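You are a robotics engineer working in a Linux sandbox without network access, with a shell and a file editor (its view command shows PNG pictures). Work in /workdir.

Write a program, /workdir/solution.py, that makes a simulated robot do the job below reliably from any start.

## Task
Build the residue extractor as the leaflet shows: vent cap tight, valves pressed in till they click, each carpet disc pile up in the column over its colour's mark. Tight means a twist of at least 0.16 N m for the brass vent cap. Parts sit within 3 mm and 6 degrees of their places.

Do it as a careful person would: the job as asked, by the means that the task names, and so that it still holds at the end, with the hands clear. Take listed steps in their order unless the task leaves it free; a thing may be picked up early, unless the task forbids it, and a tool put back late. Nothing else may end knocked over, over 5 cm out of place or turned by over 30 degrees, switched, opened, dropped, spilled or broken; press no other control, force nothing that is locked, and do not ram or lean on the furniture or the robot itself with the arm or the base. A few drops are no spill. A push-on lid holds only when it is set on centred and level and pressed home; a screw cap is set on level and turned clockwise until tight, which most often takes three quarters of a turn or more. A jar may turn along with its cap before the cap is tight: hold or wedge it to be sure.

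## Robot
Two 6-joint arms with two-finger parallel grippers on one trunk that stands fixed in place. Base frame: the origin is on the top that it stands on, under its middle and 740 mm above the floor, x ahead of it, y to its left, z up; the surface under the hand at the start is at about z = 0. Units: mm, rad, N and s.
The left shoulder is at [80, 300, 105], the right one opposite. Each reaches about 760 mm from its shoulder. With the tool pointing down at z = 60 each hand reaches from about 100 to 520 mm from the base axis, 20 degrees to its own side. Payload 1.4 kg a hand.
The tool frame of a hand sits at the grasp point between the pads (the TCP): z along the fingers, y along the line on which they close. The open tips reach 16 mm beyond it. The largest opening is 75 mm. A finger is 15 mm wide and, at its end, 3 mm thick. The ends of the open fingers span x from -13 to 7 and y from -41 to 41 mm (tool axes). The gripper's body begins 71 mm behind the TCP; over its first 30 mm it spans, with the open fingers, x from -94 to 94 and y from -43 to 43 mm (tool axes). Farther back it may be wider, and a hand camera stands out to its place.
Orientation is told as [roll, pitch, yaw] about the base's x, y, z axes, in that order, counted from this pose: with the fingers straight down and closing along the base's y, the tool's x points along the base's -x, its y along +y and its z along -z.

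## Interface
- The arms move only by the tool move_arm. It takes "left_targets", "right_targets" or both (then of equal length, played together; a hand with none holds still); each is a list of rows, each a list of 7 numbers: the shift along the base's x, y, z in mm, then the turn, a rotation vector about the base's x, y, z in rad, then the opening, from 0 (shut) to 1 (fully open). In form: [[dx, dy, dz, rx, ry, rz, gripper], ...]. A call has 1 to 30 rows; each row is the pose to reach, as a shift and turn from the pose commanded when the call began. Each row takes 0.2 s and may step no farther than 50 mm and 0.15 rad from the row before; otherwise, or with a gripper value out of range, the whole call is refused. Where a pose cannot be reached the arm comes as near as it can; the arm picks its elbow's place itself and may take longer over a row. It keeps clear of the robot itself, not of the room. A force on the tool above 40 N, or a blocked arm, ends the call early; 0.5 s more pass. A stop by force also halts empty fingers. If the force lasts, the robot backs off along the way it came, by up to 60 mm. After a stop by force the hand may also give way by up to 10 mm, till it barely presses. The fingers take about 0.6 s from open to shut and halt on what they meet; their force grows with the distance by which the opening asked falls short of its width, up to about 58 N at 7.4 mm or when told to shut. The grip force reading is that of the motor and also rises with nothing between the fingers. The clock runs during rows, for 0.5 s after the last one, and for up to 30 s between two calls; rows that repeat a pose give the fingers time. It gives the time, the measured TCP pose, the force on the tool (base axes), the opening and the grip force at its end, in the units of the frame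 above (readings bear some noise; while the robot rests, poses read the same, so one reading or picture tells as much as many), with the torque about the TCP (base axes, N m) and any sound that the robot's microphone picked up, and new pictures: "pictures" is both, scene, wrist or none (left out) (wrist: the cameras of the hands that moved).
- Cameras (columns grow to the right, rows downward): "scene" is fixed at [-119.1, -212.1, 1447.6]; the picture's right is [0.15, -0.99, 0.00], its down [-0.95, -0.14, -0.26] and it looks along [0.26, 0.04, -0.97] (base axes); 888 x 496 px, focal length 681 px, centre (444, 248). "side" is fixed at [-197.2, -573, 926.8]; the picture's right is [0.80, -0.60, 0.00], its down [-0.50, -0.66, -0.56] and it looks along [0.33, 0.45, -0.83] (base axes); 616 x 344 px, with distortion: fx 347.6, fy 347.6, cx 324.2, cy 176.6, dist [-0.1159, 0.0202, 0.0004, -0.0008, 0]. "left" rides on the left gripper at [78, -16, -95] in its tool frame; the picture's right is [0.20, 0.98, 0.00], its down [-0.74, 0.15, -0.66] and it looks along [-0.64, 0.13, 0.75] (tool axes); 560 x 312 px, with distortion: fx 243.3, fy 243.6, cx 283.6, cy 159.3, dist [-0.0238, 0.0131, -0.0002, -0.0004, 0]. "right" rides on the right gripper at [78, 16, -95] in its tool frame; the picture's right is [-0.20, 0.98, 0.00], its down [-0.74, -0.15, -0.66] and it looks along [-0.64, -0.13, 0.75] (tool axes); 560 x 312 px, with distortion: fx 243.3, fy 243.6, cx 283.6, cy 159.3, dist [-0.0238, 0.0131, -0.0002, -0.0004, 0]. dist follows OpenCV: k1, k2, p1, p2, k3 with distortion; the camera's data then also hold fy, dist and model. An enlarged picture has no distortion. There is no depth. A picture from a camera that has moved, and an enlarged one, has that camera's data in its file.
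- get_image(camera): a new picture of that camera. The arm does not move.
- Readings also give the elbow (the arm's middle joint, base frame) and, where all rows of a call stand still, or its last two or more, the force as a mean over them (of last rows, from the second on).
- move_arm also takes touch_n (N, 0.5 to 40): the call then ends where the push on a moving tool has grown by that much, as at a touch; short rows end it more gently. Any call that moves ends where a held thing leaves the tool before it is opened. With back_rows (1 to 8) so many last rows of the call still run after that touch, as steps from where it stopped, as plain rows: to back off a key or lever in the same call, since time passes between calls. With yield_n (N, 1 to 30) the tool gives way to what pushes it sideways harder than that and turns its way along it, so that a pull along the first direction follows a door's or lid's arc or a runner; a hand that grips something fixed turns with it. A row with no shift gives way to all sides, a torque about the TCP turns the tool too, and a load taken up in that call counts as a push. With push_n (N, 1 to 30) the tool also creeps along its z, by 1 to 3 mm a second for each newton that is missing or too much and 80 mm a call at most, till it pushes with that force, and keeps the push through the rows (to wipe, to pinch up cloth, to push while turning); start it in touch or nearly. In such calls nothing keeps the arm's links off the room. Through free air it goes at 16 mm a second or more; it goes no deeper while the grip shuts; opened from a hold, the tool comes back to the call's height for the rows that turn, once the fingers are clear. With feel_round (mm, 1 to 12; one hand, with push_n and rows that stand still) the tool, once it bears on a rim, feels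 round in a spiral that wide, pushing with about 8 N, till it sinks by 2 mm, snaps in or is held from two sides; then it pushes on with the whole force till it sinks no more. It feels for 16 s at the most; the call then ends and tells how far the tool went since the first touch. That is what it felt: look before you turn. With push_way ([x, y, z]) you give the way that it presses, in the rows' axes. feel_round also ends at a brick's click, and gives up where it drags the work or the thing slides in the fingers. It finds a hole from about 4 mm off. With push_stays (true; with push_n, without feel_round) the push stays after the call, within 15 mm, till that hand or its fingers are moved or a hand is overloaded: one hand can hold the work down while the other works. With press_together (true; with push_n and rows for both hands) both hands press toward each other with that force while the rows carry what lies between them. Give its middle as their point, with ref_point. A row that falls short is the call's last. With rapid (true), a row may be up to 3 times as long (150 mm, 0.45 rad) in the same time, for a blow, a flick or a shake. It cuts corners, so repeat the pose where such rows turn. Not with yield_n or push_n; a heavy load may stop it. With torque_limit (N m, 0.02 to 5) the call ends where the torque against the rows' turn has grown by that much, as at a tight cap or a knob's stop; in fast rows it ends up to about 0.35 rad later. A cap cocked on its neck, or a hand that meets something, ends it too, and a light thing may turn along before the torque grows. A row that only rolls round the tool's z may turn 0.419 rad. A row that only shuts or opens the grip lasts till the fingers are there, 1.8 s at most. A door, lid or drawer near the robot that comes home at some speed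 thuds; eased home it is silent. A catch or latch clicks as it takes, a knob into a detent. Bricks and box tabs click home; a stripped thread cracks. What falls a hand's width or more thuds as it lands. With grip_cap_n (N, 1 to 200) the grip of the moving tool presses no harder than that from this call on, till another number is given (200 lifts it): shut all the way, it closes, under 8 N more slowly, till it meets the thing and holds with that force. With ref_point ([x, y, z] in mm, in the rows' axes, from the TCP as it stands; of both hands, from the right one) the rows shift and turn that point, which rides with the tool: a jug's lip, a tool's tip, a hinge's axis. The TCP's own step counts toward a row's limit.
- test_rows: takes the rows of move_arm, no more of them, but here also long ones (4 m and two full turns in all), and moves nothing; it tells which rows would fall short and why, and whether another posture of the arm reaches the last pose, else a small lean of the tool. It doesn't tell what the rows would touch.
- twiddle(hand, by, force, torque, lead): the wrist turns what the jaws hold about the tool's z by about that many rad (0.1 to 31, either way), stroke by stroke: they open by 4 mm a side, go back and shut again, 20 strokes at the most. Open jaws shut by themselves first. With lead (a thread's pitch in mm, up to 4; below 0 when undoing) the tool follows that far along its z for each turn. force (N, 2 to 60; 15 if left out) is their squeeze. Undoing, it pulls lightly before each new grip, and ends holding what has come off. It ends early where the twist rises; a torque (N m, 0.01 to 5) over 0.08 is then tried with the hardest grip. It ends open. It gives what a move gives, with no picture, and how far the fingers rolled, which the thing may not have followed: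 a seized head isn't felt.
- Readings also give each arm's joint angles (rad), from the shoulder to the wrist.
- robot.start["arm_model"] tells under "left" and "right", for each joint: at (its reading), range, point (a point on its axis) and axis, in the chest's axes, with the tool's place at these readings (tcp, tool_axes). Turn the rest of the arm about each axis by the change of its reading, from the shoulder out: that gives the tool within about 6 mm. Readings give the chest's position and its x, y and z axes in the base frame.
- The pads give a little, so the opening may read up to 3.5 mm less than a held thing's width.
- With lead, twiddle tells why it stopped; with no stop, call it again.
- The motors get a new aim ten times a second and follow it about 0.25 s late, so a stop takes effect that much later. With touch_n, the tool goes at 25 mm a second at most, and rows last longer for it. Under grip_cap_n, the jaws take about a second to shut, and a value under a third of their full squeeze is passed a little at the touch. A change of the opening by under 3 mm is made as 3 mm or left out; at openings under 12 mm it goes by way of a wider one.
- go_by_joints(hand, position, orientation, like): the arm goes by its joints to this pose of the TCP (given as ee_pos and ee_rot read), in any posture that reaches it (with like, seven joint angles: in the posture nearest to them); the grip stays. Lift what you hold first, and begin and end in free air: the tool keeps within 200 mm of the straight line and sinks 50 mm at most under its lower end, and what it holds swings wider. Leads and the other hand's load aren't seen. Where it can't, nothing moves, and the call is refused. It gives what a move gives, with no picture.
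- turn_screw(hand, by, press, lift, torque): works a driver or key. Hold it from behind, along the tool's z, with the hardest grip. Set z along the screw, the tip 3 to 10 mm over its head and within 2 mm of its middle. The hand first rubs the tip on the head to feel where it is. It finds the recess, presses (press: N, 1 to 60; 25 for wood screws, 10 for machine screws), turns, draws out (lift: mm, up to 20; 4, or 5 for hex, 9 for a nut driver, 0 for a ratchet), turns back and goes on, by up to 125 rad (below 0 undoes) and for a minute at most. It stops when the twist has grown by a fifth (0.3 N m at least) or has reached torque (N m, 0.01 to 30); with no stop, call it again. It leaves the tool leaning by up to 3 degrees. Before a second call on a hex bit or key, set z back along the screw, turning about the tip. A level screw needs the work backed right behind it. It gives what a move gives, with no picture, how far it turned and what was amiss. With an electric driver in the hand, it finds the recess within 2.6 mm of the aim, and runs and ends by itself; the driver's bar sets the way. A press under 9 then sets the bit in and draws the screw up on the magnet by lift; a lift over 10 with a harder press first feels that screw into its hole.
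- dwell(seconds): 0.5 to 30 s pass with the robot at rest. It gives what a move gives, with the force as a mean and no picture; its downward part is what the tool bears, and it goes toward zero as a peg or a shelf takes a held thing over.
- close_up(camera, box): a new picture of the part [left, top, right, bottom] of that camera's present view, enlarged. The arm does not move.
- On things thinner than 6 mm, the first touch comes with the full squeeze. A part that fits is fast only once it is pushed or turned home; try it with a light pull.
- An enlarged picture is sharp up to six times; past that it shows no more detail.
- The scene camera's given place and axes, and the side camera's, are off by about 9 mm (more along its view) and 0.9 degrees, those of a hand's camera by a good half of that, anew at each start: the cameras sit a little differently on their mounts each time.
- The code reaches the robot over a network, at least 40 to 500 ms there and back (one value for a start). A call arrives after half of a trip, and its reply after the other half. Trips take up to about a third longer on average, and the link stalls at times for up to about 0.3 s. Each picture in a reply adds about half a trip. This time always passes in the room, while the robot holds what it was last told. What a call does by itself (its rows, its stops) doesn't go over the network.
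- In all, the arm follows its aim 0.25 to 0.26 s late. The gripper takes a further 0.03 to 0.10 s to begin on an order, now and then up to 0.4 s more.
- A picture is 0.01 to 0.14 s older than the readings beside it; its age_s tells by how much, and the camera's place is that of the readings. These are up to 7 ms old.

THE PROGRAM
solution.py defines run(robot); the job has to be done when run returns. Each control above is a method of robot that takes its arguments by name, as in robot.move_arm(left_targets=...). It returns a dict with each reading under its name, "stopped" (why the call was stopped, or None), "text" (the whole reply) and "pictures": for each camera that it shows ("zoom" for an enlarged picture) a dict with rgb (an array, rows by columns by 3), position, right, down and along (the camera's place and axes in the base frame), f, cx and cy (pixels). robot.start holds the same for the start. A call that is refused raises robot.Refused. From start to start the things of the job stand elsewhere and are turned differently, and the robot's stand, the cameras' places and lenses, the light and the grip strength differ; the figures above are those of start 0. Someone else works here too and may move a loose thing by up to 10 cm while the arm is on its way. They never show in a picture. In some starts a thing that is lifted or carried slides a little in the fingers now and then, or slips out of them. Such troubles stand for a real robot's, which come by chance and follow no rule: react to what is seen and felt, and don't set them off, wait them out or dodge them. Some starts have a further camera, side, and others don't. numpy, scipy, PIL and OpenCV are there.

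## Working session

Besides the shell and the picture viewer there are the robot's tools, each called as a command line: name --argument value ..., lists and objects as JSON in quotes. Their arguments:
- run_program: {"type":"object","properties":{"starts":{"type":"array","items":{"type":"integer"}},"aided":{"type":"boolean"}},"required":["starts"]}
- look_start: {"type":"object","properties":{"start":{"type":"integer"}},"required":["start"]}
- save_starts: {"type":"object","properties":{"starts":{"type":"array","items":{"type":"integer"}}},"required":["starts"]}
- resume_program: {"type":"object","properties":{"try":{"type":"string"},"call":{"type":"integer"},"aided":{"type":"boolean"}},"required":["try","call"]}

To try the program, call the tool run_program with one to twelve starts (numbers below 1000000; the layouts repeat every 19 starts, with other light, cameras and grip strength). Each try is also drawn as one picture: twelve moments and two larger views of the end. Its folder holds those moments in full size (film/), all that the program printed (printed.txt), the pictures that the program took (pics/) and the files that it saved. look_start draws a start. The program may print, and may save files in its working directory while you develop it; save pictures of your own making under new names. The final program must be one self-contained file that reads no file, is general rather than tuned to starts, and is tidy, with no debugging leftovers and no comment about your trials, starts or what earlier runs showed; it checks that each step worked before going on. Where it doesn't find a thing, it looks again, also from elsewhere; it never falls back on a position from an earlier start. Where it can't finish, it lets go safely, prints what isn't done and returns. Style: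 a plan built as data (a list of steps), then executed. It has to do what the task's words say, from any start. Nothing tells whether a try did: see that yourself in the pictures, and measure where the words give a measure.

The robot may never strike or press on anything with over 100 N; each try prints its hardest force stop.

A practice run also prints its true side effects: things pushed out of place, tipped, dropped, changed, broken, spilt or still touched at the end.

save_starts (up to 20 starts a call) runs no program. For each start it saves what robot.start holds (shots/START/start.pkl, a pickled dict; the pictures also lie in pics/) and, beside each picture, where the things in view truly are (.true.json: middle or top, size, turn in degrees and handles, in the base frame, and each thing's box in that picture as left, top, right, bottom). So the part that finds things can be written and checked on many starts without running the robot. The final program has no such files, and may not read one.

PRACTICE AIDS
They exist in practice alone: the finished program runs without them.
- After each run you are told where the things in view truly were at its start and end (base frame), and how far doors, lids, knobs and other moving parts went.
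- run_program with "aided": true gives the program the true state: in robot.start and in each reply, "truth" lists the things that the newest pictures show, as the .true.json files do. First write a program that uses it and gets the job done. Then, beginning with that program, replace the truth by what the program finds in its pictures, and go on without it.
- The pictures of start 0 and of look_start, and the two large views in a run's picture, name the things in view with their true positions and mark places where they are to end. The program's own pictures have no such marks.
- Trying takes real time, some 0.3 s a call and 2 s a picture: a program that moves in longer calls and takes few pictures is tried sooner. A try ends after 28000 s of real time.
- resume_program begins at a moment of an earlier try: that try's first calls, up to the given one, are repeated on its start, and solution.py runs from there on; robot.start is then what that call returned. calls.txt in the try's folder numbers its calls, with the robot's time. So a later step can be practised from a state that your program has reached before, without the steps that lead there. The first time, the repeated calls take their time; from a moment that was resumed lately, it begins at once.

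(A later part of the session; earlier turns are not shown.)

```bash
cd /workdir; cat src/p8_planner* src/p9_cell*
```

```text
# ---------------------------------------------------------------- planning

class Room:
    """A convex outline on the table, within which there is known to be no wall."""

    def __init__(self):
        self.corners, self.walls = np.zeros((0, 2)), None

    def widen(self, places, radius=0.0):
        ways = np.array([(math.cos(angle), math.sin(angle)) for angle in np.arange(16) * np.pi / 8])
        rims = np.asarray(places)[:, None, :2] + np.reshape(radius, (-1, 1, 1)) * ways
        hull = ConvexHull(np.vstack([self.corners, *rims]))
        self.corners, self.walls = hull.points[hull.vertices], hull.equations

    def clearance(self, balls):
        return 25.0 - (balls[:, :2] @ self.walls[:, :2].T + self.walls[:, 2] + balls[:, 3:]).max()


class Space:
    """What one arm has to keep clear of, with the other arm as it stands or in given postures."""

    def __init__(self, cell, hand, without=(), ceiling=0.0, postures=()):
        self.hand, self.side, self.ground, self.room = hand, hand.side, ceiling, cell.room
        self.solids = Solids.join([STAND] + [thing.solids for thing in cell.things
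                                             if thing not in without and thing is not hand.load])
        other = cell.other(hand)
        self.other = np.vstack([arm_balls(other.side, joints, other.opening) for joints in postures or [other.joints]])

    def gaps(self, joints, opening, load=None, limit=25.0, floor=True):
        """How far the arm is from things, the floor, the robot's body, the other arm and the walls.
        A load is given as balls in the tool frame."""
        frames = joint_frames(self.side, joints)
        fingers = carry_balls(frames[-1], finger_balls(round(opening)))
        palm, links = carry_balls(frames[-1], palm_balls(self.side)), link_balls(frames)
        groups = [fingers, palm, links[5:]] + ([] if load is None else [carry_balls(frames[-1], load)])
        things, balls = limit, np.vstack(groups)
        for group in groups:
            things = self.solids.clearance(group, things)
        low = balls if floor else palm
        hand = np.vstack([fingers[::3] + [0, 0, 0, 6], palm])
        body = ball_gap(hand, np.vstack([KEEP_OUT, links[:6], self.other[:3]])) + 7
        other = ball_gap(np.vstack([hand, links[4:]]), self.other[3:]) - 22
        return np.minimum(limit, [things, (low[:, 2] - low[:, 3]).min() - self.ground, body, other,
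                                  self.room.clearance(balls)])

    def clearance(self, joints, opening, load=None, limit=25.0, floor=True):
        return self.gaps(joints, opening, load, limit, floor).min() if joint_room(joints) > 0 else -math.inf

    def headroom(self, tool, opening, load=None, least=0.0):
        """The height, from the least on, to which the tool should rise straight to be well clear."""
        best, most = least, -math.inf
        for rise in least + np.arange(0, 101, 10):
            joints = solve_joints(self.side, shifted(tool, UP * rise))
            if joint_room(joints) < 0.05:
                break
            gaps = self.gaps(joints, opening, load, 12.0)
            if gaps[2:].min() < 0.8 and rise > least or gaps[0] < min(most, 0.8) - 1:
                break
            if gaps[:2].min() > most + 1:
                best, most = rise, gaps[:2].min()
        return best

    def route(self, start, goal, opening, load=None):
        """Joint waypoints from start to goal, well clear of everything, or None."""
        if joint_room(goal) < 0:
            return None
        ends = [(tool_pose(self.side, joints)[:3, 3], self.gaps(joints, opening, load)) for joints in (start, goal)]
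        tightest = min(0.0, joint_room(start))

        @lru_cache(maxsize=None)
        def is_clear(a, b, margin):
            for joints in spaced(a, b, (0.03, 0.035, 0.04, 0.06, 0.08, 0.15)):
                place = tool_pose(self.side, joints)[:3, 3]
                needs = np.min([gaps - 1.5 + 0.15 * norm(place - end) for end, gaps in ends], axis=0)
                if (joint_room(joints) < tightest
                        or (self.gaps(joints, opening, load, margin) < np.minimum(needs, margin)).any()):
                    return False
            return True

        def raised(joints):
            yield joints
            for lift in (0.12, 0.25, 0.45, 0.7):
                yield joints - np.eye(6)[1] * lift
                yield np.clip(joints + lift * np.array([0, -1.2, 0.5, 0.2, 0, 0]), JOINT_LOW + 0.1, JOINT_HIGH - 0.1)

        routes = [[start, a, b, goal] for a in raised(start) for b in raised(goal)]
        routes += [[start, a, np.r_[a[0], FOLDED[1:]], np.r_[b[0], FOLDED[1:]], b, goal]
                   for _, a, b, _ in routes]
        routes.sort(key=lambda way: norm(np.diff(way, axis=0) * [1, 1, 1, 0.6, 0.6, 0.4], axis=1).sum())
        for margin in (24.0, 10.0):
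            for way in routes:
                legs = [(tuple(a), tuple(b)) for a, b in zip(way, way[1:]) if norm(b - a) > 1e-6]
                if all(is_clear(a, b, margin) for a, b in sorted(legs, key=lambda leg: math.dist(*leg))):
                    return [np.array(b) for _, b in legs]
        return None


FOLDED = np.array([0.0, -0.55, 2.15, 0.9, 0.0, 0.0])
PARKED, PARTS_HEIGHT = 0.6, 75.0


def posture_cost(joints):
    room = joint_room(joints)
    cost = (8 * np.maximum(0, 0.3 - room) ** 2 + 0.25 * joints[..., 4] ** 2 + 0.06 * joints[..., 5] ** 2
            + 2 * np.maximum(0, 0.9 - joints[..., 2]) ** 2)
    return np.where(room > 0.08, cost, math.inf)


VIEWPOINTS = np.array([
    turn(2, bearing) @ turn(1, math.radians(dip)) @ turn(0, roll) @ frame((-distance, 0, 0))
    @ frame(axes=[[0, 0, 1], [-1, 0, 0], [0, -1, 0]]) @ turn(0, -0.22)
    for bearing in np.arange(0, 6.28, 0.35) for dip in (23, 35, 48, 61, 74, 87)
    for roll in np.arange(0, 6.28, 0.524) for distance in (250, 320, 400, 500)])


def vantages(hand, point):
    """Joint angles from which a hand's camera sees a point past the fingers, its places, and costs."""
    tools = shifted(VIEWPOINTS, point) @ inverse(hand.camera.local)
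    joints, sights = solve_joints(hand.side, tools), VIEWPOINTS[:, :3, 3]
    costs = posture_cost(joints) + 0.15 * np.abs(joints - hand.joints).max(1) + norm(sights, axis=1) / 400
    costs[tools[:, 2, 3] < PARTS_HEIGHT + 40] = math.inf
    return joints, point + sights, np.nan_to_num(costs, nan=math.inf, posinf=math.inf)


def from_above(joints, ways):
    """A preference for vantages that look down steeply."""
    return 4 * np.maximum(0, 0.86 - ways[:, 2])
# -------------------------------------------------------------- the work cell

LEAST_MERIT = {"vial": 0.33, "base": 0.36, "plate": 0.36, "strip": 0.45}
DOUBT = np.array([4.0, 4.0, 4.0, 0.04, 0.04, 0.04])


class Thing(Node):
    """A part or a fixture on the table, and the directions from which it has been seen."""

    def __init__(self, estimator, kind, pose, sigmas):
        self.kind, self.sights, self.misses, self.pile = kind, [], 0, None
        super().__init__(estimator, pose, sigmas, None, self.shape.middle)

    @property
    def shape(self):
        return SHAPES[self.kind]

    @property
    def solids(self):
        return self.shape.solids.moved(self.pose)

    @property
    def points(self):
        return carry(self.pose, self.shape.balls[:, :3])

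    @property
    def small(self):
        return self.kind in RESTING_TILTS

    @property
    def held(self):
        return isinstance(self.parent, Wrist)

    @property
    def confirmed(self):
        """Whether it was put where it is, or has been seen from two sides, once from near by."""
        return bool(self.parent) or any(angle_between(a, b) > 0.3 and min(norm(a), norm(b)) < 560
                                        for a, b in itertools.combinations(self.sights, 2))


class Cell:
    """The robot, its cameras and what is known of the things around it."""

    def __init__(self, robot):
        self.robot, self.filter, self.room, self.sounds = robot, Filter(), Room(), ""
        self.things = [Thing(self.filter, "foot", frame(arm_root(side) * [1, 1, 0]), [0.6] * 3 + [0.003] * 3)
                       for side in SIDES.values()]
        self.hands = [Hand(self, name) for name in SIDES]
        self.lenses = {hand.name: hand.lens for hand in self.hands}
        self.fixed = [name for name in ("scene", "side") if name in robot.start["pictures"]]
        for name in self.fixed:
            picture = robot.start["pictures"][name]
            self.lenses[name] = View(picture, Node(self.filter, camera_pose(picture), [7, 7, 10] + [0.012] * 3))
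        for lens in self.lenses.values():
            lens.camera.white = table_white(lens, self.blockers(lens))
        for hand in self.hands:
            balls = np.vstack([arm_balls(hand.side, hand.joints, hand.opening), np.r_[arm_root(hand.side), 200]])
            self.room.widen(balls, balls[:, 3])

    def other(self, hand):
        return self.hands[1 - self.hands.index(hand)]

    def all_of(self, *kinds):
        return [thing for thing in self.things if thing.kind in kinds]

    def call(self, name, **arguments):
        try:
            reply = getattr(self.robot, name)(**arguments)
        except self.robot.Refused as refusal:
            raise Trouble(f"{name} was refused: {refusal}") from None
        self.sounds += "".join(line for line in reply["text"].splitlines() if line.startswith("heard"))
        for hand in self.hands:
            if hand.name + "_ee_pos" in reply:
                hand.read(reply)
        return reply

    def picture(self, name, box=None):
        if box is None:
            return View(self.call("get_image", camera=name)["pictures"][name], self.lenses[name].camera)
        reply = self.call("close_up", camera=name, box=[float(edge) for edge in box])
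        return View(reply["pictures"]["zoom"], self.lenses[name].camera)

    def zoom(self, name, points, margin=0.0):
        """A picture enlarged to hold the points and a margin (mm) around them."""
        lens = self.lenses[name]
        pixels = np.clip(lens.project(points)[0], 0, lens.size)
        pad = margin * lens.scale(np.mean(points, 0))
        share = np.clip(((np.ptp(pixels, axis=0) + 2 * pad) / lens.size).max(), 0.18, 1)
        half = lens.size * share / 2
        middle = np.clip((pixels.min(0) + pixels.max(0)) / 2, half, lens.size - half)
        box = np.clip(np.r_[middle - half, middle + half], 0, np.tile(lens.size, 2))
        return self.picture(name, box if share < 0.85 else None)

    def blockers(self, view, but=(), slack=0.0):
        """The solids that may stand between a camera and some things."""
        groups = [STAND.pick(STAND.heights(view.eye[None]).max(0)[:, 0] > 100).grown(slack / 2)]
        groups += [thing.solids.grown(0.3) for thing in self.things if thing not in but]
        for hand in self.hands:
            if hand.camera is view.camera:
                groups += [hand.fingers, ball_solids(link_balls(joint_frames(hand.side, hand.joints))[:9])]
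            else:
                groups.append(hand.solids.grown(slack))
        return Solids.join(groups)

    def share_in_sight(self, view, thing):
        """How much of a thing's outline a view has in sight."""
        whole = Trace(view, thing.shape, thing.pose, NOTHING, 2.0, 100, cropped=False)
        seen = view.inside(whole.pixels) & ~self.blockers(view, [thing]).hide(whole.points, view.eye)
        return seen.sum() / max(len(whole), 20)

    def fit(self, view, thing, doubt=0.0):
        prior = self.filter.relation(thing, view.camera, thing.centre)[1] + np.diag(np.square(doubt * DOUBT))
        return fit_shape(view, thing.shape, thing.pose, prior, self.blockers(view, [thing]))

    def observe(self, view, thing, least=0.0):
        """Fits a thing in a view. A convincing fit goes into the filter, and its merit is returned.
        If a wider search does clearly better, the filter was too sure of itself."""
        near, wide = self.fit(view, thing), self.fit(view, thing, 1.0)
        better = wide.merit > max(near.merit + (0.15 if near.merit > 0.5 else 0.07), 0.44)
        fit = wide if better and (thing.small or wide.weakest > 0.35 and wide.count >= 60) else near
        if fit.merit < max(least, LEAST_MERIT.get(thing.kind, 0.4)) or fit.count < 25 or fit.surprise > 45:
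            return 0.0
        if fit is wide:
            self.filter.loosen(thing.slot, np.minimum(thing.sigmas, DOUBT))
            if view.camera.parent:
                view.camera.parent.loosen()
        self.filter.absorb(thing, view.camera, thing.shape, fit)
        thing.sights = thing.sights[-12:] + [view.eye - thing.centre]
        return fit.merit

    def take_bearings(self, view):
        """Corrects a camera by the large things in its view: all at once, then the clearest first."""
        shares = {thing: self.share_in_sight(view, thing) for thing in self.things
                  if not thing.small and not thing.held}
        order = sorted((thing for thing in shares if shares[thing] > 0.3),
                       key=lambda thing: (thing.kind in ("foot", "strip", "leaflet"), -shares[thing]))
        if len(order) > 1:
            group, anchor = Group(order), order[0]
            prior = self.filter.relation(anchor, view.camera, carry(anchor.pose, group.middle))[1]
            if np.trace(prior[:3, :3]) > 16:
                fit = fit_shape(view, group, anchor.pose, 1.5 * prior, self.blockers(view, order), 5)
                if fit.merit > 0.25 and fit.count > 50:
                    self.filter.absorb(anchor, view.camera, group, fit, 3.0)
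        return [thing for thing in order if self.observe(view, thing)]

    def find_fingers(self, hand, view):
        """Corrects the mount of a hand's camera by where it sees the fingers."""
        shape = finger_shape(round(hand.opening, 1))
        prior = self.filter.relation(hand.wrist, hand.camera, carry(hand.pose, shape.middle))[1]
        fit = fit_shape(view, shape, hand.pose, prior, NOTHING)
        if fit.support > 0.6:
            self.filter.absorb(hand.wrist, hand.camera, shape, fit)

    def travel(self, hand, goal, opening=None, ceiling=0.0):
        """Takes the arm through free air to the given joint angles."""
        width = hand.opening if hand.load else max(hand.opening, opening or 0)
        way = Space(self, hand, ceiling=ceiling).route(hand.joints, goal, width, hand.load_balls)
        if way is None:
            raise Trouble(f"no free path for the {hand.name} arm")
        if opening is not None:
            hand.grip = opening
        path = [hand.joints]
        for joints in way:
            path += list(spaced(path[-1], joints, 0.11))
            path.insert(-1, joints + 0.25 * (path[-2] - joints))
        hand.glide(path[1:] or [goal])

    def parking(self, hand, swivel=PARKED):
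        """The folded posture that is turned outward as far as asked, or as the walls allow."""
        for angle in np.arange(swivel, -0.6, -0.1):
            joints = np.r_[hand.side * angle, FOLDED[1:]]
            if self.room.clearance(arm_balls(hand.side, joints, FULL_OPENING)) > 25:
                break
        return joints

    def park(self, hand, swivel=PARKED):
        goal = self.parking(hand, swivel)
        if np.abs(hand.joints - goal).max() > 0.11:
            self.travel(hand, goal, ceiling=PARTS_HEIGHT)

    def face(self, hand, targets, preference=from_above, postures=()):
        """Takes a hand to where its camera sees most of some points, and tells whether it could."""
        space, point = Space(self, hand, ceiling=PARTS_HEIGHT, postures=postures), targets.mean(0)
        screens = Solids.join([STAND, self.other(hand).solids] + [thing.solids for thing in self.things if not thing.small])
        joints, eyes, costs = vantages(hand, point)
        costs = costs + preference(joints, (eyes - point) / norm(eyes - point, axis=1, keepdims=True))
        found = []
        for index in np.argsort(costs)[:400]:
            if costs[index] == math.inf or len(found) > 2 and costs[index] > sorted(found)[2][0]:
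                break
            hidden = screens.hide(targets + unit(eyes[index] - point) * 3, eyes[index]).mean()
            if hidden < 0.7 and space.clearance(joints[index], FULL_OPENING) > 20:
                found.append((costs[index] + 3 * hidden, index))
        for _, index in sorted(found)[:3]:
            if Space(self, hand, ceiling=PARTS_HEIGHT).route(hand.joints, joints[index], FULL_OPENING):
                self.travel(hand, joints[index], FULL_OPENING, PARTS_HEIGHT)
                return True
        return False
```

```bash
cd /workdir; cat src/p10_scout*
```

```text
# ----------------------------------------------------------- finding the things

STOCK = {"base": 1, "leaflet": 1, "rack": 1, "lid": 1, "plate": 1, "strip": 1,
         "cap": 1, "valve": 4, "column": 4, "disc": 4, "vial": 4}
SURE_MERIT = 0.48


def around(point):
    """Points over a place, which a camera has to see to look at it."""
    return point + np.array([(0, 0, 25), (14, 0, 10), (-14, 0, 10), (0, 14, 10), (0, -14, 10)])


@dataclass
class Sighting:
    """A resting pose with its sigmas, and the fit that began there (seen: in the camera's frame)."""
    merit: float
    kind: str
    start: np.ndarray
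    sigmas: list
    camera: Node
    seen: np.ndarray
    fit: Fit

    @property
    def pose(self):
        return self.camera.pose @ self.seen


class Scout:
    """Searches the table, first with the fixed cameras and then with those of the hands."""

    def __init__(self, cell):
        self.cell, self.leads, self.lost, self.looks = cell, [], [], np.zeros(len(SPOTS))
        self.unsettled = True

    def missing(self, small=None):
        return [kind for kind, count in STOCK.items()
                if len(self.cell.all_of(kind)) < count and small in (None, kind in RESTING_TILTS)]

    def is_taken(self, shape, pose):
        """Whether a shape at this pose would stand inside something else."""
        balls = carry_balls(pose, shape.balls)
        balls[:, :3] = (balls[:, :3] + carry(pose, shape.middle)) / 2
        return Solids.join([STAND] + [thing.solids for thing in self.cell.things]).clearance(balls) < -1.5

    def footing(self, kind, pose, eye):
        """A resting pose, raised onto any flat thing that lies under it, and its sigmas."""
        shape = SHAPES[kind]
        if kind not in RESTING_TILTS:
            return pose, [5, 5, 0.15, 0.002, 0.002, 0.05]
        centre = carry(pose, shape.middle)
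        flats = Solids.join([thing.solids for thing in self.cell.all_of("plate", "strip", "foot")])
        probe = np.array([[*centre[:2], 1.0, 0]])
        if flats.clearance(probe + [0, 0, 3, 0]) < 0:
            pose = shifted(pose, (eye - centre) * SLAB / (eye - centre)[2])
        if flats.clearance(probe) < (14 if abs(pose[2, 2]) > 0.9 else shape.radius):
            return pose, [4, 4, 3.5, 0.22, 0.22, 0.15]
        return pose, [4, 4, 0.25, 0.015, 0.015, 0.1]

    def sightings(self, view, kinds, spots):
        """What shows of these kinds of things near the spots."""
        blockers, found = self.cell.blockers(view, slack=10.0), []
        pixels, depths = view.project(spots + UP * 15)
        spots = spots[view.inside(pixels, -10) & (depths > 50) & (depths < view.focal / 0.3)]
        clear = spots[~blockers.hide(spots + UP * 24, view.eye)]
        for kind in kinds if len(clear) else ():
            shape, tried = SHAPES[kind], []
            near = busy_spots(view, clear, kind) if kind in RESTING_TILTS else spots
            for pose in likely_poses(view, kind, near) if len(near) else ():
                pose, sigmas = self.footing(kind, pose, view.eye)
                if (len(tried) >= 12 or any(np.abs(carry(pose - past, np.eye(3) * 20)).max() < 4 for past in tried)
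                        or self.is_taken(shape, pose) or not has_its_colours(view, shape, pose, blockers)):
                    continue
                tried.append(pose)
                prior = np.diag(np.square(np.add(sigmas, [0, 0, 0.04 * shape.radius, 0.01, 0.01, 0])))
                fit = fit_shape(view, shape, pose, prior, blockers, 1 if kind in RESTING_TILTS else 3)
                whole = Trace(view, shape, fit.pose, NOTHING, cropped=False)
                merit = fit.merit * min(1.0, 0.3 + fit.count / max(len(whole), 40))
                if merit > 0.33 and has_its_colours(view, shape, fit.pose, blockers):
                    seen = inverse(view.camera.pose) @ fit.pose
                    found.append(Sighting(merit, kind, pose, sigmas, view.camera, seen, fit))
        return found

    def adopt(self, sightings, least=SURE_MERIT):
        """Takes the best sightings for what is missing, and keeps the weaker ones as leads."""
        cell, adopted = self.cell, []
        for sighting in sorted(sightings, key=lambda s: (s.kind in ("strip", "vial"), -s.merit)):
            kind, shape = sighting.kind, SHAPES[sighting.kind]
            if self.is_taken(shape, sighting.pose) or self.is_taken(shape, sighting.start):
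                continue
            if sighting.merit < least or kind not in self.missing():
                self.leads.append((sighting.merit, kind, carry(sighting.pose, shape.middle)))
                continue
            sigmas = [30, 30, *sighting.sigmas[2:]]
            thing = next((thing for thing in self.lost if thing.kind == kind), None)
            if thing:
                self.lost.remove(thing)
                thing.put(sighting.start, sigmas)
            else:
                thing = Thing(cell.filter, kind, sighting.start, sigmas)
            fit = replace(sighting.fit, twist=twist_between(thing.pose, sighting.pose, thing.centre))
            cell.filter.absorb(thing, sighting.camera, shape, fit)
            thing.sights = [sighting.camera.pose[:3, 3] - thing.centre]
            cell.things.append(thing)
            adopted.append(thing)
        return adopted

    def forget(self, thing):
        """Gives up where a thing was thought to be; the search for it begins there."""
        self.cell.things.remove(thing)
        self.lost.append(thing)
        thing.misses, thing.pile, self.unsettled = 0, None, True
        self.looks[norm(SPOTS[:, :2] - thing.centre[:2], axis=1) < 130] = 0

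    def doubt(self, point, reach):
        """Marks the loose things around a mishap for another look."""
        self.unsettled = True
        for thing in self.cell.all_of(*HOLDS):
            if not thing.parent and norm(thing.points[:, :2] - point[:2], axis=1).min() < reach:
                thing.sights = thing.sights[-1:]

    def overview(self, view):
        """Looks for the large things in a view, and for how far the bare table goes."""
        cell = self.cell
        cell.take_bearings(view)
        self.adopt(self.sightings(view, self.missing(small=False), SPOTS), 0.42)
        if np.trace(cell.filter.relation(cell.things[0], view.camera, view.eye)[1][3:, 3:]) < 0.025 ** 2:
            cell.room.widen(bare_table(view, cell.blockers(view, slack=15.0)))

    def sweep(self, name, wanted=True):
        """Searches the wanted spots that a camera has in sight, tile by tile."""
        cell, view = self.cell, self.cell.picture(name)
        self.overview(view)
        kinds, found = self.missing(small=True), []
        pixels, depths = view.project(SPOTS + UP * 20)
        todo = np.flatnonzero(wanted & view.inside(pixels, 8) & (depths > 60) & (depths < view.focal / 0.3))
        todo = todo[~cell.blockers(view, slack=20.0).hide(SPOTS[todo] + UP * 24, view.eye)]
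        while kinds and len(todo):
            first = todo[np.argmin(pixels[todo] @ [0.3, 1])]
            scale = view.focal / depths[first]
            tile = view.size / np.clip(1.5 / scale, 1, 5)
            margin = min(36 * scale, tile[1] / 4)
            band = todo[np.abs(pixels[todo, 1] - pixels[first, 1] - tile[1] / 2 + margin) <= tile[1] / 2 - margin + 1]
            corner = np.array([max(pixels[band, 0].min(), pixels[first, 0] - tile[0] + 2 * margin), pixels[first, 1]])
            corner = np.clip(corner - margin, 0, view.size - tile)
            inner = (np.clip(np.abs(pixels[todo] - corner - tile / 2) - tile / 2 + margin - 1, 0, None) == 0)
            inner |= np.abs(pixels[todo] - view.size / 2) > view.size / 2 - margin
            done = (inner & (np.abs(pixels[todo] - corner - tile / 2) < tile / 2)).all(1) | (todo == first)
            found += self.sightings(cell.picture(name, np.r_[corner, corner + tile]), kinds, SPOTS[todo[done]])
            self.looks[todo[done]] += 1
            todo = todo[~done]
        self.adopt(found)

    def confirm(self, name, thing, least=0.42):
        """Checks a thing in an enlarged picture; if it isn't there, searches the place afresh."""
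        cell = self.cell
        view = cell.zoom(name, thing.points, 14)
        seen = cell.observe(view, thing, least if thing.kind in HOLDS else 0.0)
        if seen and (not thing.small or has_its_colours(view, thing.shape, thing.pose, cell.blockers(view, [thing]))):
            self.note_pile(view, thing)
            return
        thing.misses += 1
        if thing.kind in HOLDS or thing.misses > 1:
            self.forget(thing)
            if thing.small:
                self.examine(name, thing.centre)
            else:
                self.overview(cell.picture(name))

    def examine(self, name, point, reach=35.0):
        """Takes a close look at one place for any small part that is missing."""
        view = self.cell.zoom(name, np.array([point * [1, 1, 0], point * [1, 1, 0] + UP * 50]), reach)
        spots = SPOTS[norm(SPOTS[:, :2] - point[:2], axis=1) < reach]
        for thing in self.adopt(self.sightings(view, self.missing(small=True), spots), 0.42):
            self.note_pile(view, thing)
        self.leads = [lead for lead in self.leads if norm(lead[2][:2] - point[:2]) > 25]

    def note_pile(self, view, thing):
        if thing.kind == "disc":
            top, flank, _ = patch_colours(view, thing.shape, thing.pose, self.cell.blockers(view, [thing]))
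            thing.pile = next((pile for pile in (top, thing.pile, flank) if pile is not None), None)

    def inspect(self, hand):
        """Checks whatever is still in doubt and lies in good sight of a hand's camera."""
        cell, view = self.cell, self.cell.picture(hand.name)
        cell.find_fingers(hand, view)
        if not cell.take_bearings(view):
            return
        for thing in sorted(cell.things, key=lambda thing: norm(thing.centre - view.eye)):
            sight = view.eye - thing.centre
            news = all(angle_between(sight, past) > 0.3 or norm(past) > 560 for past in thing.sights)
            if (news and not thing.confirmed and thing.kind != "foot" and norm(sight) < min(520, 1.8 * sight[2])
                    and cell.share_in_sight(view, thing) > 0.85):
                self.confirm(hand.name, thing)

    def recheck(self, hand, thing):
        """Looks whether a part that a hand hovers over, and its neighbours, are still in place."""
        cell, view, place = self.cell, self.cell.picture(hand.name), thing.centre
        seen = cell.take_bearings(view)
        self.confirm(hand.name, thing, SURE_MERIT)
        for other in cell.all_of(*HOLDS):
            if (other not in (thing, *seen) and not other.parent and norm(other.centre - place) < 170
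                    and cell.share_in_sight(view, other) > 0.9 and not cell.observe(view, other)):
                self.confirm(hand.name, other)
        if thing not in cell.things:
            self.sweep(hand.name, norm(SPOTS - place, axis=1) < 130)

    def read_marks(self):
        """The names of the colours that are marked on the base, station by station."""
        cell, sights = self.cell, []
        for _ in range(4):
            base = cell.all_of("base")[0]
            marks = carry(base.pose, [(x, -53, DECK) for x in STATIONS])
            hand = self.visit(marks.mean(0), sights)
            view = cell.zoom(hand.name if hand else "scene", marks, 30)
            cell.observe(view, base)
            colours = patch_colours(view, base.shape, base.pose, cell.blockers(view, [base]))[:4]
            names = name_piles(colours)
            if sum(colour is not None and tint_of(colour) == name for colour, name in zip(colours, names)) >= 3:
                return names
            sights.append(view.eye - marks.mean(0))
        raise Trouble("the colour marks could not be read")

    def visit(self, point, sights=()):
        """Brings the nearer hand that can see a point from a new side to it, and returns that hand."""
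        def preference(joints, ways):
            return from_above(joints, ways) + sum(3.0 * (ways @ unit(sight) > 0.92) for sight in sights)

        for hand in sorted(self.cell.hands, key=lambda hand: norm(arm_root(hand.side) - point)):
            self.cell.park(self.cell.other(hand))
            if self.cell.face(hand, around(point), preference):
                self.inspect(hand)
                return hand
        return None

    def survey(self):
        """Finds all the things, and calibrates the arms and cameras by looking at them."""
        cell = self.cell
        for name in cell.fixed:
            self.overview(cell.lenses[name])
        for swivels in ((0.9, 1.3), (-0.3, -0.25)):
            if self.missing():
                for hand, swivel in zip(cell.hands, swivels):
                    cell.park(hand, swivel)
                self.sweep("scene", self.looks == 0)
        for hand, swivel in itertools.product(cell.hands, (0, -0.7, 0.3)):
            if {"base", "leaflet"} & set(self.missing()):
                cell.park(cell.other(hand))
                cell.travel(hand, np.array([hand.side * swivel, -0.55, 1.75, 1.45, 0, 0]), ceiling=PARTS_HEIGHT)
                self.overview(cell.picture(hand.name))
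        if "base" in self.missing():
            raise Trouble("the extractor's base was not found")
        middle = cell.all_of("base")[0].centre
        for hand in cell.hands:
            cell.park(cell.other(hand))
            for roll in (0.0, -0.9, 0.9):
                if cell.face(hand, around(middle),
                             lambda joints, ways: from_above(joints, ways) + np.abs(joints[:, 5] - roll)):
                    self.inspect(hand)
            cell.find_fingers(hand, cell.zoom(hand.name, carry(hand.pose, [[0, 45, 15], [0, -45, 15], [0, 0, -20]])))
        self.complete()

    def complete(self, visits=20):
        """Goes on looking till every part is found and confirmed."""
        cell, visited = self.cell, []
        for _ in range(visits):
            wanted = set(self.missing()) & {"base", *HOLDS}
            places = [(thing.centre, thing.sights) for thing in cell.all_of(*HOLDS) if not thing.confirmed]
            places += [(point, ()) for _, kind, point in sorted(self.leads, key=lambda lead: -lead[0])
                       if kind in wanted][:1]
            places = [place for place in places if sum(norm(place[0] - past) < 30 for past in visited) < 2]
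            if not places and not wanted:
                break
            point, sights = places[0] if places else (self.least_searched(), ())
            visited.append(point)
            hand = self.visit(point, sights)
            for _, kind, lead in self.leads if hand else ():
                if kind in self.missing(small=True) and norm(lead - point) < 60:
                    self.examine(hand.name, lead)
                    break
            if hand and set(self.missing()) & {"base", *HOLDS}:
                self.sweep(hand.name, norm(SPOTS - point, axis=1) < 260)
            self.leads = [lead for lead in self.leads if norm(lead[2] - point) > 30]
            self.looks[norm(SPOTS - point, axis=1) < 100] += 1
        self.unsettled = False

    def least_searched(self):
        """The place among the known things around which the least has been searched."""
        known = np.array([thing.centre for thing in self.cell.all_of("base", *HOLDS) + self.lost])
        apart = norm(SPOTS[:, None, :2] - known[:, :2], axis=2).min(1)
        free = Solids.join([STAND] + [thing.solids for thing in self.cell.all_of("base", "leaflet")])
        worth = 0.15 ** self.looks * np.exp(-(apart / 170) ** 2) * (free.heights(SPOTS + UP * 5).max(0).min(0) > 5)
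        near = norm(SPOTS[::3, None] - SPOTS, axis=2) < 70
        return SPOTS[::3][np.argmax(worth[::3] * (near @ worth))] + UP * 15
```

```bash
cd /workdir; cat src/p11_carry* src/p12_work*
```

```text
# ------------------------------------------------------ planning grips and carries

@dataclass(frozen=True)
class Hold:
    """A place on a part's axis where the pads can bear, and how the tool may lean there."""
    width: float
    span: tuple
    heights: tuple
    leans: range
    depths: tuple = (12.5, 9.0)
    spin: float = 0.0
    cost: float = 0.0


HOLDS = {
    "cap": [Hold(27.4, (0, 15), (10,), range(-144, 150, 8)), Hold(27.4, (0, 15), (5,), range(112, 250, 8))],
    "vial": [Hold(22, (0, 56), (50, 45), range(-56, 100, 8))],
    "valve": [Hold(19, (11, 34), (27, 23), range(-96, 140, 8))],
    "column": [Hold(28.8, (54.6, CUP_RIM), (60.5,), range(-96, 140, 8))],
    "disc": [Hold(19.5, (0, 13), (10, 7), range(-144, 150, 8), (13.5, 11.5)),
             Hold(20.9, (0, 13), (4.5, 2.5), range(112, 250, 8), (13.5, 11.5))],
    "rack": [Hold(5.6, (30, 61.7), (53,), range(-32, 48, 8), (9.0,), spin=np.pi / 2),
             Hold(26.8, (30, 61.7), (53,), range(-32, 48, 8), (9.0,), cost=0.6)],
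    "lid": [Hold(27.6, (13.5, 27.7), (22, 24), range(-32, 48, 8), (12.5, 10.5))],
}
STEADY_TILTS = {"valve": (90,), "column": (82,), "vial": (0,), "disc": (0, 90), "cap": (0, 90)}
TRIP_COST, MOST_TRIPS, LIFT = 1.5, 3, 30.0


@dataclass
class Grip:
    """The tool's pose in the frame of the part that it holds, at a height on the part's axis."""
    pose: np.ndarray
    width: float
    height: float
    cost: float = 0.0

    @property
    def lean(self):
        return angle_between(self.pose[:3, 2], -UP)

    @property
    def lever(self):
        """How far the wrist is from the part's axis."""
        return norm(carry(self.pose, np.negative(LINKS[5]) - LINKS[3])[:2])

    def load(self, thing):
        return carry_balls(inverse(self.pose), thing.shape.balls)


def pad_contact(tool, hold):
    """The length of the held axis that lies on the pads, allowing for a miss."""
    x, _, z = carry(inverse(tool), np.outer(np.arange(*hold.span, 0.5), UP)).T
    return min(0.5 * np.sum((z + dz < FINGER_TIP) & (z + dz > -8) & (x + dx < FINGER_FRONT)
                            & (x + dx > np.maximum(finger_back(z + dz), -13)))
               for dx, dz in ((1.2, 0), (-1.2, 0), (0, 1.2)))


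@lru_cache(maxsize=None)
def grips_of(kind):
    grips, solids = [], SHAPES[kind].solids
    for hold in HOLDS[kind]:
        for height, lean, depth in itertools.product(hold.heights, hold.leans, hold.depths):
            pad = (max(-3, (FINGER_FRONT + finger_back(depth)) / 2), 0, depth)
            tool = (frame(UP * height) @ turn(2, hold.spin) @ turn(1, -math.radians(lean))
                    @ frame(axes=FINGERS_DOWN) @ inverse(frame(pad)))
            body = np.vstack([finger_balls(round(hold.width + 8)), palm_balls(1), palm_balls(-1)])
            contact = pad_contact(tool, hold)
            if contact >= 3.5 and solids.clearance(carry_balls(tool, body)) > 1:
                grips.append(Grip(tool, hold.width, height, hold.cost + 0.08 * max(0, 12 - contact)))
    return grips


def equivalents(kind, pose):
    """The poses in which a part fills the same place; of a lying one, some have their y level."""
    if kind not in RESTING_TILTS:
        return pose @ np.array([turn(2, 0), turn(2, np.pi)])
    if abs(pose[2, 2]) < 0.97:
        pose = pose @ turn(2, math.atan2(pose[2, 1], pose[2, 0]))
    spins = range(0, 360, 15) if abs(pose[2, 2]) > 0.5 else (0, 15, 165, 180, 195, 345)
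    return pose @ np.array([turn(2, math.radians(spin)) for spin in spins])


def turned_like(kind, pose, model):
    """Among the poses that fill the same place as a part's, the one turned most like a model."""
    if kind in RESTING_TILTS:
        return frame(pose[:3, 3], swing(model[:3, 2], pose[:3, 2]) @ model[:3, :3])
    return pose if pose[:3, 0] @ model[:3, 0] > 0 else pose @ turn(2, np.pi)


@dataclass
class Stance:
    """The tool at a part, the height from which it comes down, and the fingers' opening."""
    cost: float = math.inf
    tool: np.ndarray = None
    part: np.ndarray = None
    rise: float = 0.0
    opening: float = 0.0

    @property
    def above(self):
        return shifted(self.tool, UP * self.rise)

    def raised(self, space, load=None):
        return replace(self, rise=space.headroom(self.tool, self.opening, load, self.rise))


class Berth:
    """The ways in which one arm can hold a part at a place, and come straight up off it.

    The place is a list of poses, any of which will do at its price. The cost
    of a grip is a lower bound until its stance has been worked out.
    """

    def __init__(self, space, grips, poses, prices=0.0, rise=LIFT, gaps=(8.0, 4.0)):
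        self.space, self.grips, self.poses, self.rise, self.gaps = space, grips, poses, rise, gaps
        self.tools = poses @ np.array([grip.pose for grip in grips])[:, None]
        joints, above = (solve_joints(space.side, shifted(self.tools, UP * height)) for height in (0, rise))
        self.rough = np.maximum(posture_cost(joints), posture_cost(above)) + prices + space.hand.wariness(self.tools)
        tips = finger_balls(round(grips[-1].width + 2 * gaps[-1]))[:20] + [0, 0, 0, 0.8]
        balls = np.vstack([tips, palm_balls(space.side) + [0, 0, 0, 2]])
        lowest = (self.tools[..., 2, :3] @ balls[:, :3].T - balls[:, 3]).min(-1) + self.tools[..., 2, 3]
        self.rough[(lowest < 0) | (np.abs(above - joints).max(-1) > 1.0)] = math.inf
        self.costs, self.stances = self.rough.min(1), {}

    def stance(self, index):
        if index not in self.stances:
            best = Stance()
            for pose in np.argsort(self.rough[index])[:40]:
                for rank, gap in enumerate(self.gaps):
                    cost = self.rough[index, pose] + 0.5 * rank
                    if cost < best.cost - 0.15:
                        stance = Stance(cost, self.tools[index, pose], self.poses[pose], self.rise,
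                                        self.grips[index].width + 2 * gap)
                        stance.cost += 3.0 * crowding(self.space, stance)
                        best = stance if stance.cost < best.cost else best
            self.stances[index], self.costs[index] = best, best.cost
        return self.stances[index]

    def ban(self, index):
        self.stances[index], self.costs[index] = Stance(), math.inf


def crowding(space, stance, least=0.8):
    """From 0 with ample room around the way down to 1 with none; infinite if it is blocked."""
    path = solve_joints(space.side, np.array([shifted(stance.tool, UP * height)
                                              for height in (0, *spaced([0], [stance.rise], 12)[:, 0])]))
    if joint_room(path).min() < 0:
        return math.inf
    room = 9.0
    for joints in path:
        room = space.clearance(joints, stance.opening, limit=room, floor=False)
        if room < least:
            return math.inf
    near_body = min(space.gaps(joints, stance.opening)[2] for joints in path[[0, -1]]) < 24
    if near_body and not space.hand.permits(path[::-1], stance.opening):
        return math.inf
    return (1 - room / 9) ** 2


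def free_spots(cell, kind, count=10, away=()):
    """Places on the bare table, among the known things, at which a part can be set down."""
    solids = Solids.join([STAND] + [thing.solids for thing in cell.things if not thing.held])
    spots = SPOTS[norm(SPOTS - [280, 0, 0], axis=1) < 560]
    room = np.min([solids.heights(spots + UP * z).max(0).min(0) for z in (4, 40)], axis=0) - SHAPES[kind].radius
    known = ConvexHull([thing.centre[:2] for thing in cell.things]).equations
    outside = np.maximum(0, (spots[:, :2] @ known[:, :2].T + known[:, 2]).max(1))
    costs = np.abs(spots - [280, 0, 0]) @ [1 / 300, 1 / 250, 0] - np.minimum(room, 50) / 25 + outside / 40
    costs[(room < 10) | (outside > 90)] = math.inf
    for point in away:
        costs[norm(spots[:, :2] - point[:2], axis=1) < 90 + SHAPES[kind].radius] = math.inf
    found = []
    while len(found) < count and costs.min() < math.inf:
        found.append(spots[np.argmin(costs)])
        costs[norm(spots - found[-1], axis=1) < 70] = math.inf
    return found


def shelves(cell, kind, away=()):
    """Where a part can be left on the table: how it rests, and poses and prices for letting go."""
    found = []
    for spot, tilt in itertools.product(free_spots(cell, kind, away=away), STEADY_TILTS.get(kind, (0,))):
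        leans, risk = (0, -5, 5, -10, 10) if tilt else (0,), 0.6 if tilt and kind in ("disc", "cap") else 0.0
        for yaw in np.arange(8 if tilt else 1 if kind in RESTING_TILTS else 4) * np.pi / 4:
            poses = [equivalents(kind, shifted(resting(kind, tilt + lean, yaw), spot)) for lean in leans]
            found.append((poses[0], np.vstack(poses), np.repeat(np.abs(leans) / 12 + risk, len(poses[0]))))
    return found


@dataclass
class Trip:
    """One hand's trip with a part, which ends at its goal or, short of that, on the table."""
    hand: Hand
    thing: Thing
    grip: Grip
    take: Stance
    put: Stance
    final: bool


class Relay:
    """Finds how the hands get one of some like parts to a goal, if need be by way of the table.

    The goal makes berths of a space and the grips; without one, any free place will do.
    """

    def __init__(self, cell, things, goal=None, away=()):
        self.cell, self.things, self.goal, self.away = cell, things, goal, away
        self.kind, self.grips = things[0].kind, grips_of(things[0].kind)
        self.spaces = [self.space(hand, things if len(things) == 1 else ()) for hand in cell.hands]
        self.takes = [[Berth(self.space(hand, [thing]), self.grips, equivalents(self.kind, thing.pose))
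                       for thing in things] for hand in cell.hands]
        self.puts = [[goal(space, self.grips)] if goal else [] for space in self.spaces]

    def space(self, hand, without):
        return Space(self.cell, hand, without, postures=[self.cell.parking(self.cell.other(hand))])

    def first_trip(self):
        cost, trip = self.search() if self.goal else (math.inf, None)
        if cost > TRIP_COST + 3.5:
            for rests, poses, prices in shelves(self.cell, self.kind, self.away):
                for space, takes, puts in zip(self.spaces, self.takes, self.puts):
                    takes.append(Berth(space, self.grips, rests))
                    puts.append(Berth(space, self.grips, poses, prices, gaps=(6.0, 3.0)))
            cost, trip = self.search()
        return trip

    def cheapest(self):
        """The cheapest legs by the costs known so far, each as hand, grip and two berths."""
        takes, puts = (np.array([[berth.costs for berth in row] for row in rows]) for rows in (self.takes, self.puts))
        sources, goals = len(self.things), 1 if self.goal else puts.shape[1]
        reached = np.r_[np.zeros(sources), np.full(takes.shape[1] - sources, math.inf)]
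        trail = []
        for _ in range(MOST_TRIPS if self.goal else 1):
            held = reached[:, None] + takes
            total = held.min(1, keepdims=True) + puts + [grip.cost + TRIP_COST for grip in self.grips]
            reached = np.r_[np.full(sources, math.inf), total.min((0, 2))[goals:]]
            trail.append((held, total))
        del trail[1 + int(np.argmin([total[:, :goals].min() for _, total in trail])):]
        place = int(np.argmin(trail[-1][1].min((0, 2))[:goals]))
        cost, legs = trail[-1][1][:, place].min(), []
        for held, total in reversed(trail) if cost < math.inf else ():
            hand, grip = np.unravel_index(np.argmin(total[:, place]), total[:, place].shape)
            origin = int(np.argmin(held[hand, :, grip]))
            legs.insert(0, (hand, grip, self.takes[hand][origin], self.puts[hand][place]))
            place = origin - sources + goals
        return cost, legs

    def search(self):
        """The cost of the best relay that holds up to a closer check, and its first trip."""
        best, detours = (math.inf, None), 0
        for _ in range(1500):
            bound, legs = self.cheapest() if self.puts[0] else (math.inf, [])
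            cost = sum(TRIP_COST + self.grips[grip].cost + take.stance(grip).cost + put.stance(grip).cost
                       for _, grip, take, put in legs) if legs else math.inf
            best = min(best, (cost, legs), key=lambda item: item[0])
            if best[0] > bound + 0.3:
                continue
            if not best[1] or detours > 10:
                break
            side, index, take, put = best[1][0]
            trip = self.trip(side, index, take, put, bool(self.goal) and len(best[1]) == 1)
            blocked = self.blocked_berth(trip, take, put)
            if not blocked:
                return best[0], trip
            blocked.ban(index)
            best, detours = (math.inf, None), detours + 1
        return math.inf, None

    def trip(self, side, index, take, put, final):
        thing, grip = self.things[self.takes[side].index(take)], self.grips[index]
        stances = [berth.stance(index).raised(take.space, grip.load(thing)) for berth in (take, put)]
        return Trip(self.cell.hands[side], thing, grip, *stances, final)

    def blocked_berth(self, trip, take, put):
        """The berth, if any, to which there is no path through the air."""
        hand, load = trip.hand, trip.grip.load(trip.thing)
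        start, end = (solve_joints(hand.side, stance.above) for stance in (trip.take, trip.put))
        if self.space(hand, ()).route(hand.joints, start, max(hand.opening, trip.take.opening)) is None:
            return take
        return put if take.space.route(start, end, trip.grip.width, load) is None else None
# ------------------------------------------------------------ handling the parts

SQUEEZES = {"rack": 45, "lid": 50, "valve": 55, "disc": 10}
IN_FINGERS = [1.2, 0.4, 1.2, 0.015, 0.05, 0.015]
SLIDE = [2.0, 0.1, 2.0, 0.005, 0.06, 0.005]


class Porter:
    """Picks parts up and sets them down, and gets the hands out of trouble."""

    def __init__(self, scout):
        self.scout, self.cell, self.source = scout, scout.cell, None

    def look(self, names, things, points, margin=12.0):
        """Fits things in enlarged pictures of some points, and returns those that were seen."""
        views = [self.cell.zoom(name, points, margin) for name in names]
        return {thing for view in views for thing in things if self.cell.observe(view, thing)}

    def reach(self, hand, thing, grip, stance):
        """Brings the open fingers down around a part, and returns its pose as the grip takes it."""
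        cell = self.cell
        cell.park(cell.other(hand))
        cell.travel(hand, solve_joints(hand.side, stance.above), stance.opening)
        if thing.parent:
            cell.take_bearings(cell.picture(hand.name))
            self.look([hand.name], [thing.parent, thing], thing.points, 25)
        else:
            self.scout.recheck(hand, thing)
        part = turned_like(thing.kind, thing.pose, stance.part)
        change = twist_between(stance.part, part, thing.centre)
        stance = replace(stance, tool=part @ grip.pose)
        if thing not in cell.things or norm(change[:3]) > 20 or norm(change[3:]) > 0.3:
            raise Trouble(f"the {thing.kind} is no longer where it was")
        if crowding(Space(cell, hand, [thing]), stance, 0.0) == math.inf or self.lowest(stance) < -0.5:
            raise Trouble(f"there is no room for the fingers at the {thing.kind}")
        hand.glide(hand.line(stance.above, stance.tool))
        return self.centre_on(hand, thing, grip, part)

    @staticmethod
    def lowest(stance):
        balls = carry_balls(stance.tool, finger_balls(round(stance.opening)))
        return (balls[:, 2] - balls[:, 3]).min()

    def centre_on(self, hand, thing, grip, part):
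        """Steers the fingers, which are around a part already, to their exact place on it."""
        def miss():
            place = hand.pose[:3, 3]
            return place, twist_between(hand.pose, turned_like(thing.kind, thing.pose, part) @ grip.pose, place)

        points = thing.points if thing.small else carry(hand.pose, [(0, 45, 25), (0, -45, 25), (0, 0, -10)])
        if thing not in self.look([hand.name], [thing], points):
            self.look([hand.name], [thing], points, 40)
        if norm(miss()[1][:3]) > 8:
            raise Trouble(f"the fingers have missed the {thing.kind}")
        hand.steer(miss, np.diag([1.2, 1.2, 1.0, 25, 25, 25]))
        return turned_like(thing.kind, thing.pose, part)

    def pinch(self, hand, thing, grip, squeeze):
        hand.set_fingers(0, squeeze)
        if not -5 < hand.opening - grip.width < 3:
            raise Trouble(f"the fingers did not close on the {thing.kind} as they should")

    def pick(self, trip):
        hand, thing, grip = trip.hand, trip.thing, trip.grip
        part = self.reach(hand, thing, grip, trip.take)
        self.pinch(hand, thing, grip, SQUEEZES.get(thing.kind, 20))
        local, self.source = inverse(hand.pose) @ part, None if thing.parent else part
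        hold, across = carry(local, UP * grip.height), local[:3, :3] @ grip.pose[:3, 1]
        centring = np.r_[0, -hold[1], 0, rotation_vector(swing(across, [0, 1, 0]))]
        thing.put(hand.pose @ nudged(local, centring, hold), IN_FINGERS, hand.wrist)
        hand.load, hand.load_width = thing, grip.width
        hand.glide(hand.line(shifted(hand.pose, UP * trip.take.rise)), hold=1)

    def bring(self, hand, stance):
        """Carries the load to above a stance, and allows for its having slid on the way."""
        self.cell.travel(hand, solve_joints(hand.side, stance.above))
        if hand.opening < hand.load_width - 6:
            raise Trouble(f"the {hand.load.kind} has slipped out of the fingers")
        self.cell.filter.loosen(hand.load.slot, SLIDE)

    def move_load(self, hand, goal, **options):
        """Moves the load in a straight line to a pose."""
        tool = turned_like(hand.load.kind, goal, hand.load.pose) @ inverse(hand.load.local)
        hand.glide(hand.line(tool, step=6.0), **options)

    def let_go(self, hand, stance):
        hand.set_fingers(stance.opening)
        hand.load, hand.load_width = None, 0.0

    def withdraw(self, hand, rise):
        hand.glide(hand.line(shifted(hand.pose, UP * rise)), hold=2)

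    def set_down(self, hand, stance):
        cell, thing = self.cell, hand.load
        self.bring(hand, stance)
        cell.take_bearings(cell.picture(hand.name))
        self.look([hand.name], [thing], thing.points)
        self.move_load(hand, shifted(stance.part, -UP), free=False)
        self.let_go(hand, stance)
        thing.put(*settled(thing))
        self.withdraw(hand, stance.rise)
        self.scout.confirm(hand.name, thing, SURE_MERIT)

    def set_aside(self, hand):
        """Puts the load back or on a free place, held as it is; failing that, lets go just over one."""
        cell, thing = self.cell, hand.load
        cell.park(cell.other(hand))
        grip, space = Grip(inverse(thing.local), hand.load_width, 0.0), Space(cell, hand)
        places = [(poses, prices) for _, poses, prices in shelves(cell, thing.kind)]
        if self.source is not None:
            places.append((equivalents(thing.kind, self.source), 0.3))
        for height in (0, 8, 20):
            berths = [Berth(space, [grip], shifted(poses, UP * height), prices, gaps=(6.0, 3.0))
                      for poses, prices in places]
            stances = [berth.stance(0) for berth in sorted(berths, key=lambda berth: berth.costs[0])[:20]]
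            for stance in sorted((each for each in stances if each.cost < math.inf), key=lambda each: each.cost)[:6]:
                stance = stance.raised(space, hand.load_balls)
                if space.route(hand.joints, solve_joints(hand.side, stance.above), grip.width, hand.load_balls):
                    return self.set_down(hand, stance)
        raise Trouble(f"there is no place to put the {thing.kind} down")

    def back_off(self, hand):
        """Raises a hand till it and its load are clear of everything."""
        rise = Space(self.cell, hand).headroom(hand.pose, hand.opening, hand.load_balls)
        if rise:
            hand.glide(hand.line(shifted(hand.pose, UP * rise)), free=False)

    def write_off(self, hand):
        """Notes that the load is gone, most likely to somewhere under the hand."""
        thing, hand.load, hand.load_width = hand.load, None, 0.0
        thing.put(*settled(thing))
        self.scout.forget(thing)
        self.scout.doubt(thing.centre, 80)

    def recover(self):
        """Leaves both hands empty and clear of everything."""
        for hand in self.cell.hands:
            if hand.load:
                hand.set_fingers(0)
            if hand.load and hand.opening < max(hand.load_width - 6, 2):
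                self.write_off(hand)
            if not hand.load and hand.grip == 0:
                hand.set_fingers(hand.opening + 12)
            self.back_off(hand)
        for hand in self.cell.hands:
            if hand.load:
                self.set_aside(hand)


def settled(thing):
    """The pose in which a part would come to rest on the table under it, and its sigmas."""
    pose, place = thing.pose, thing.centre * [1, 1, 0]
    tilt = min(RESTING_TILTS.get(thing.kind, (0,)),
               key=lambda tilt: abs(tilt - math.degrees(angle_between(pose[:3, 2], UP))))
    x, y, _ = pose[:3, 2 if tilt % 180 else 0]
    return shifted(resting(thing.kind, tilt, math.atan2(y, x)), place), [3, 3, 0.25, 0.015, 0.015, 0.08]
```

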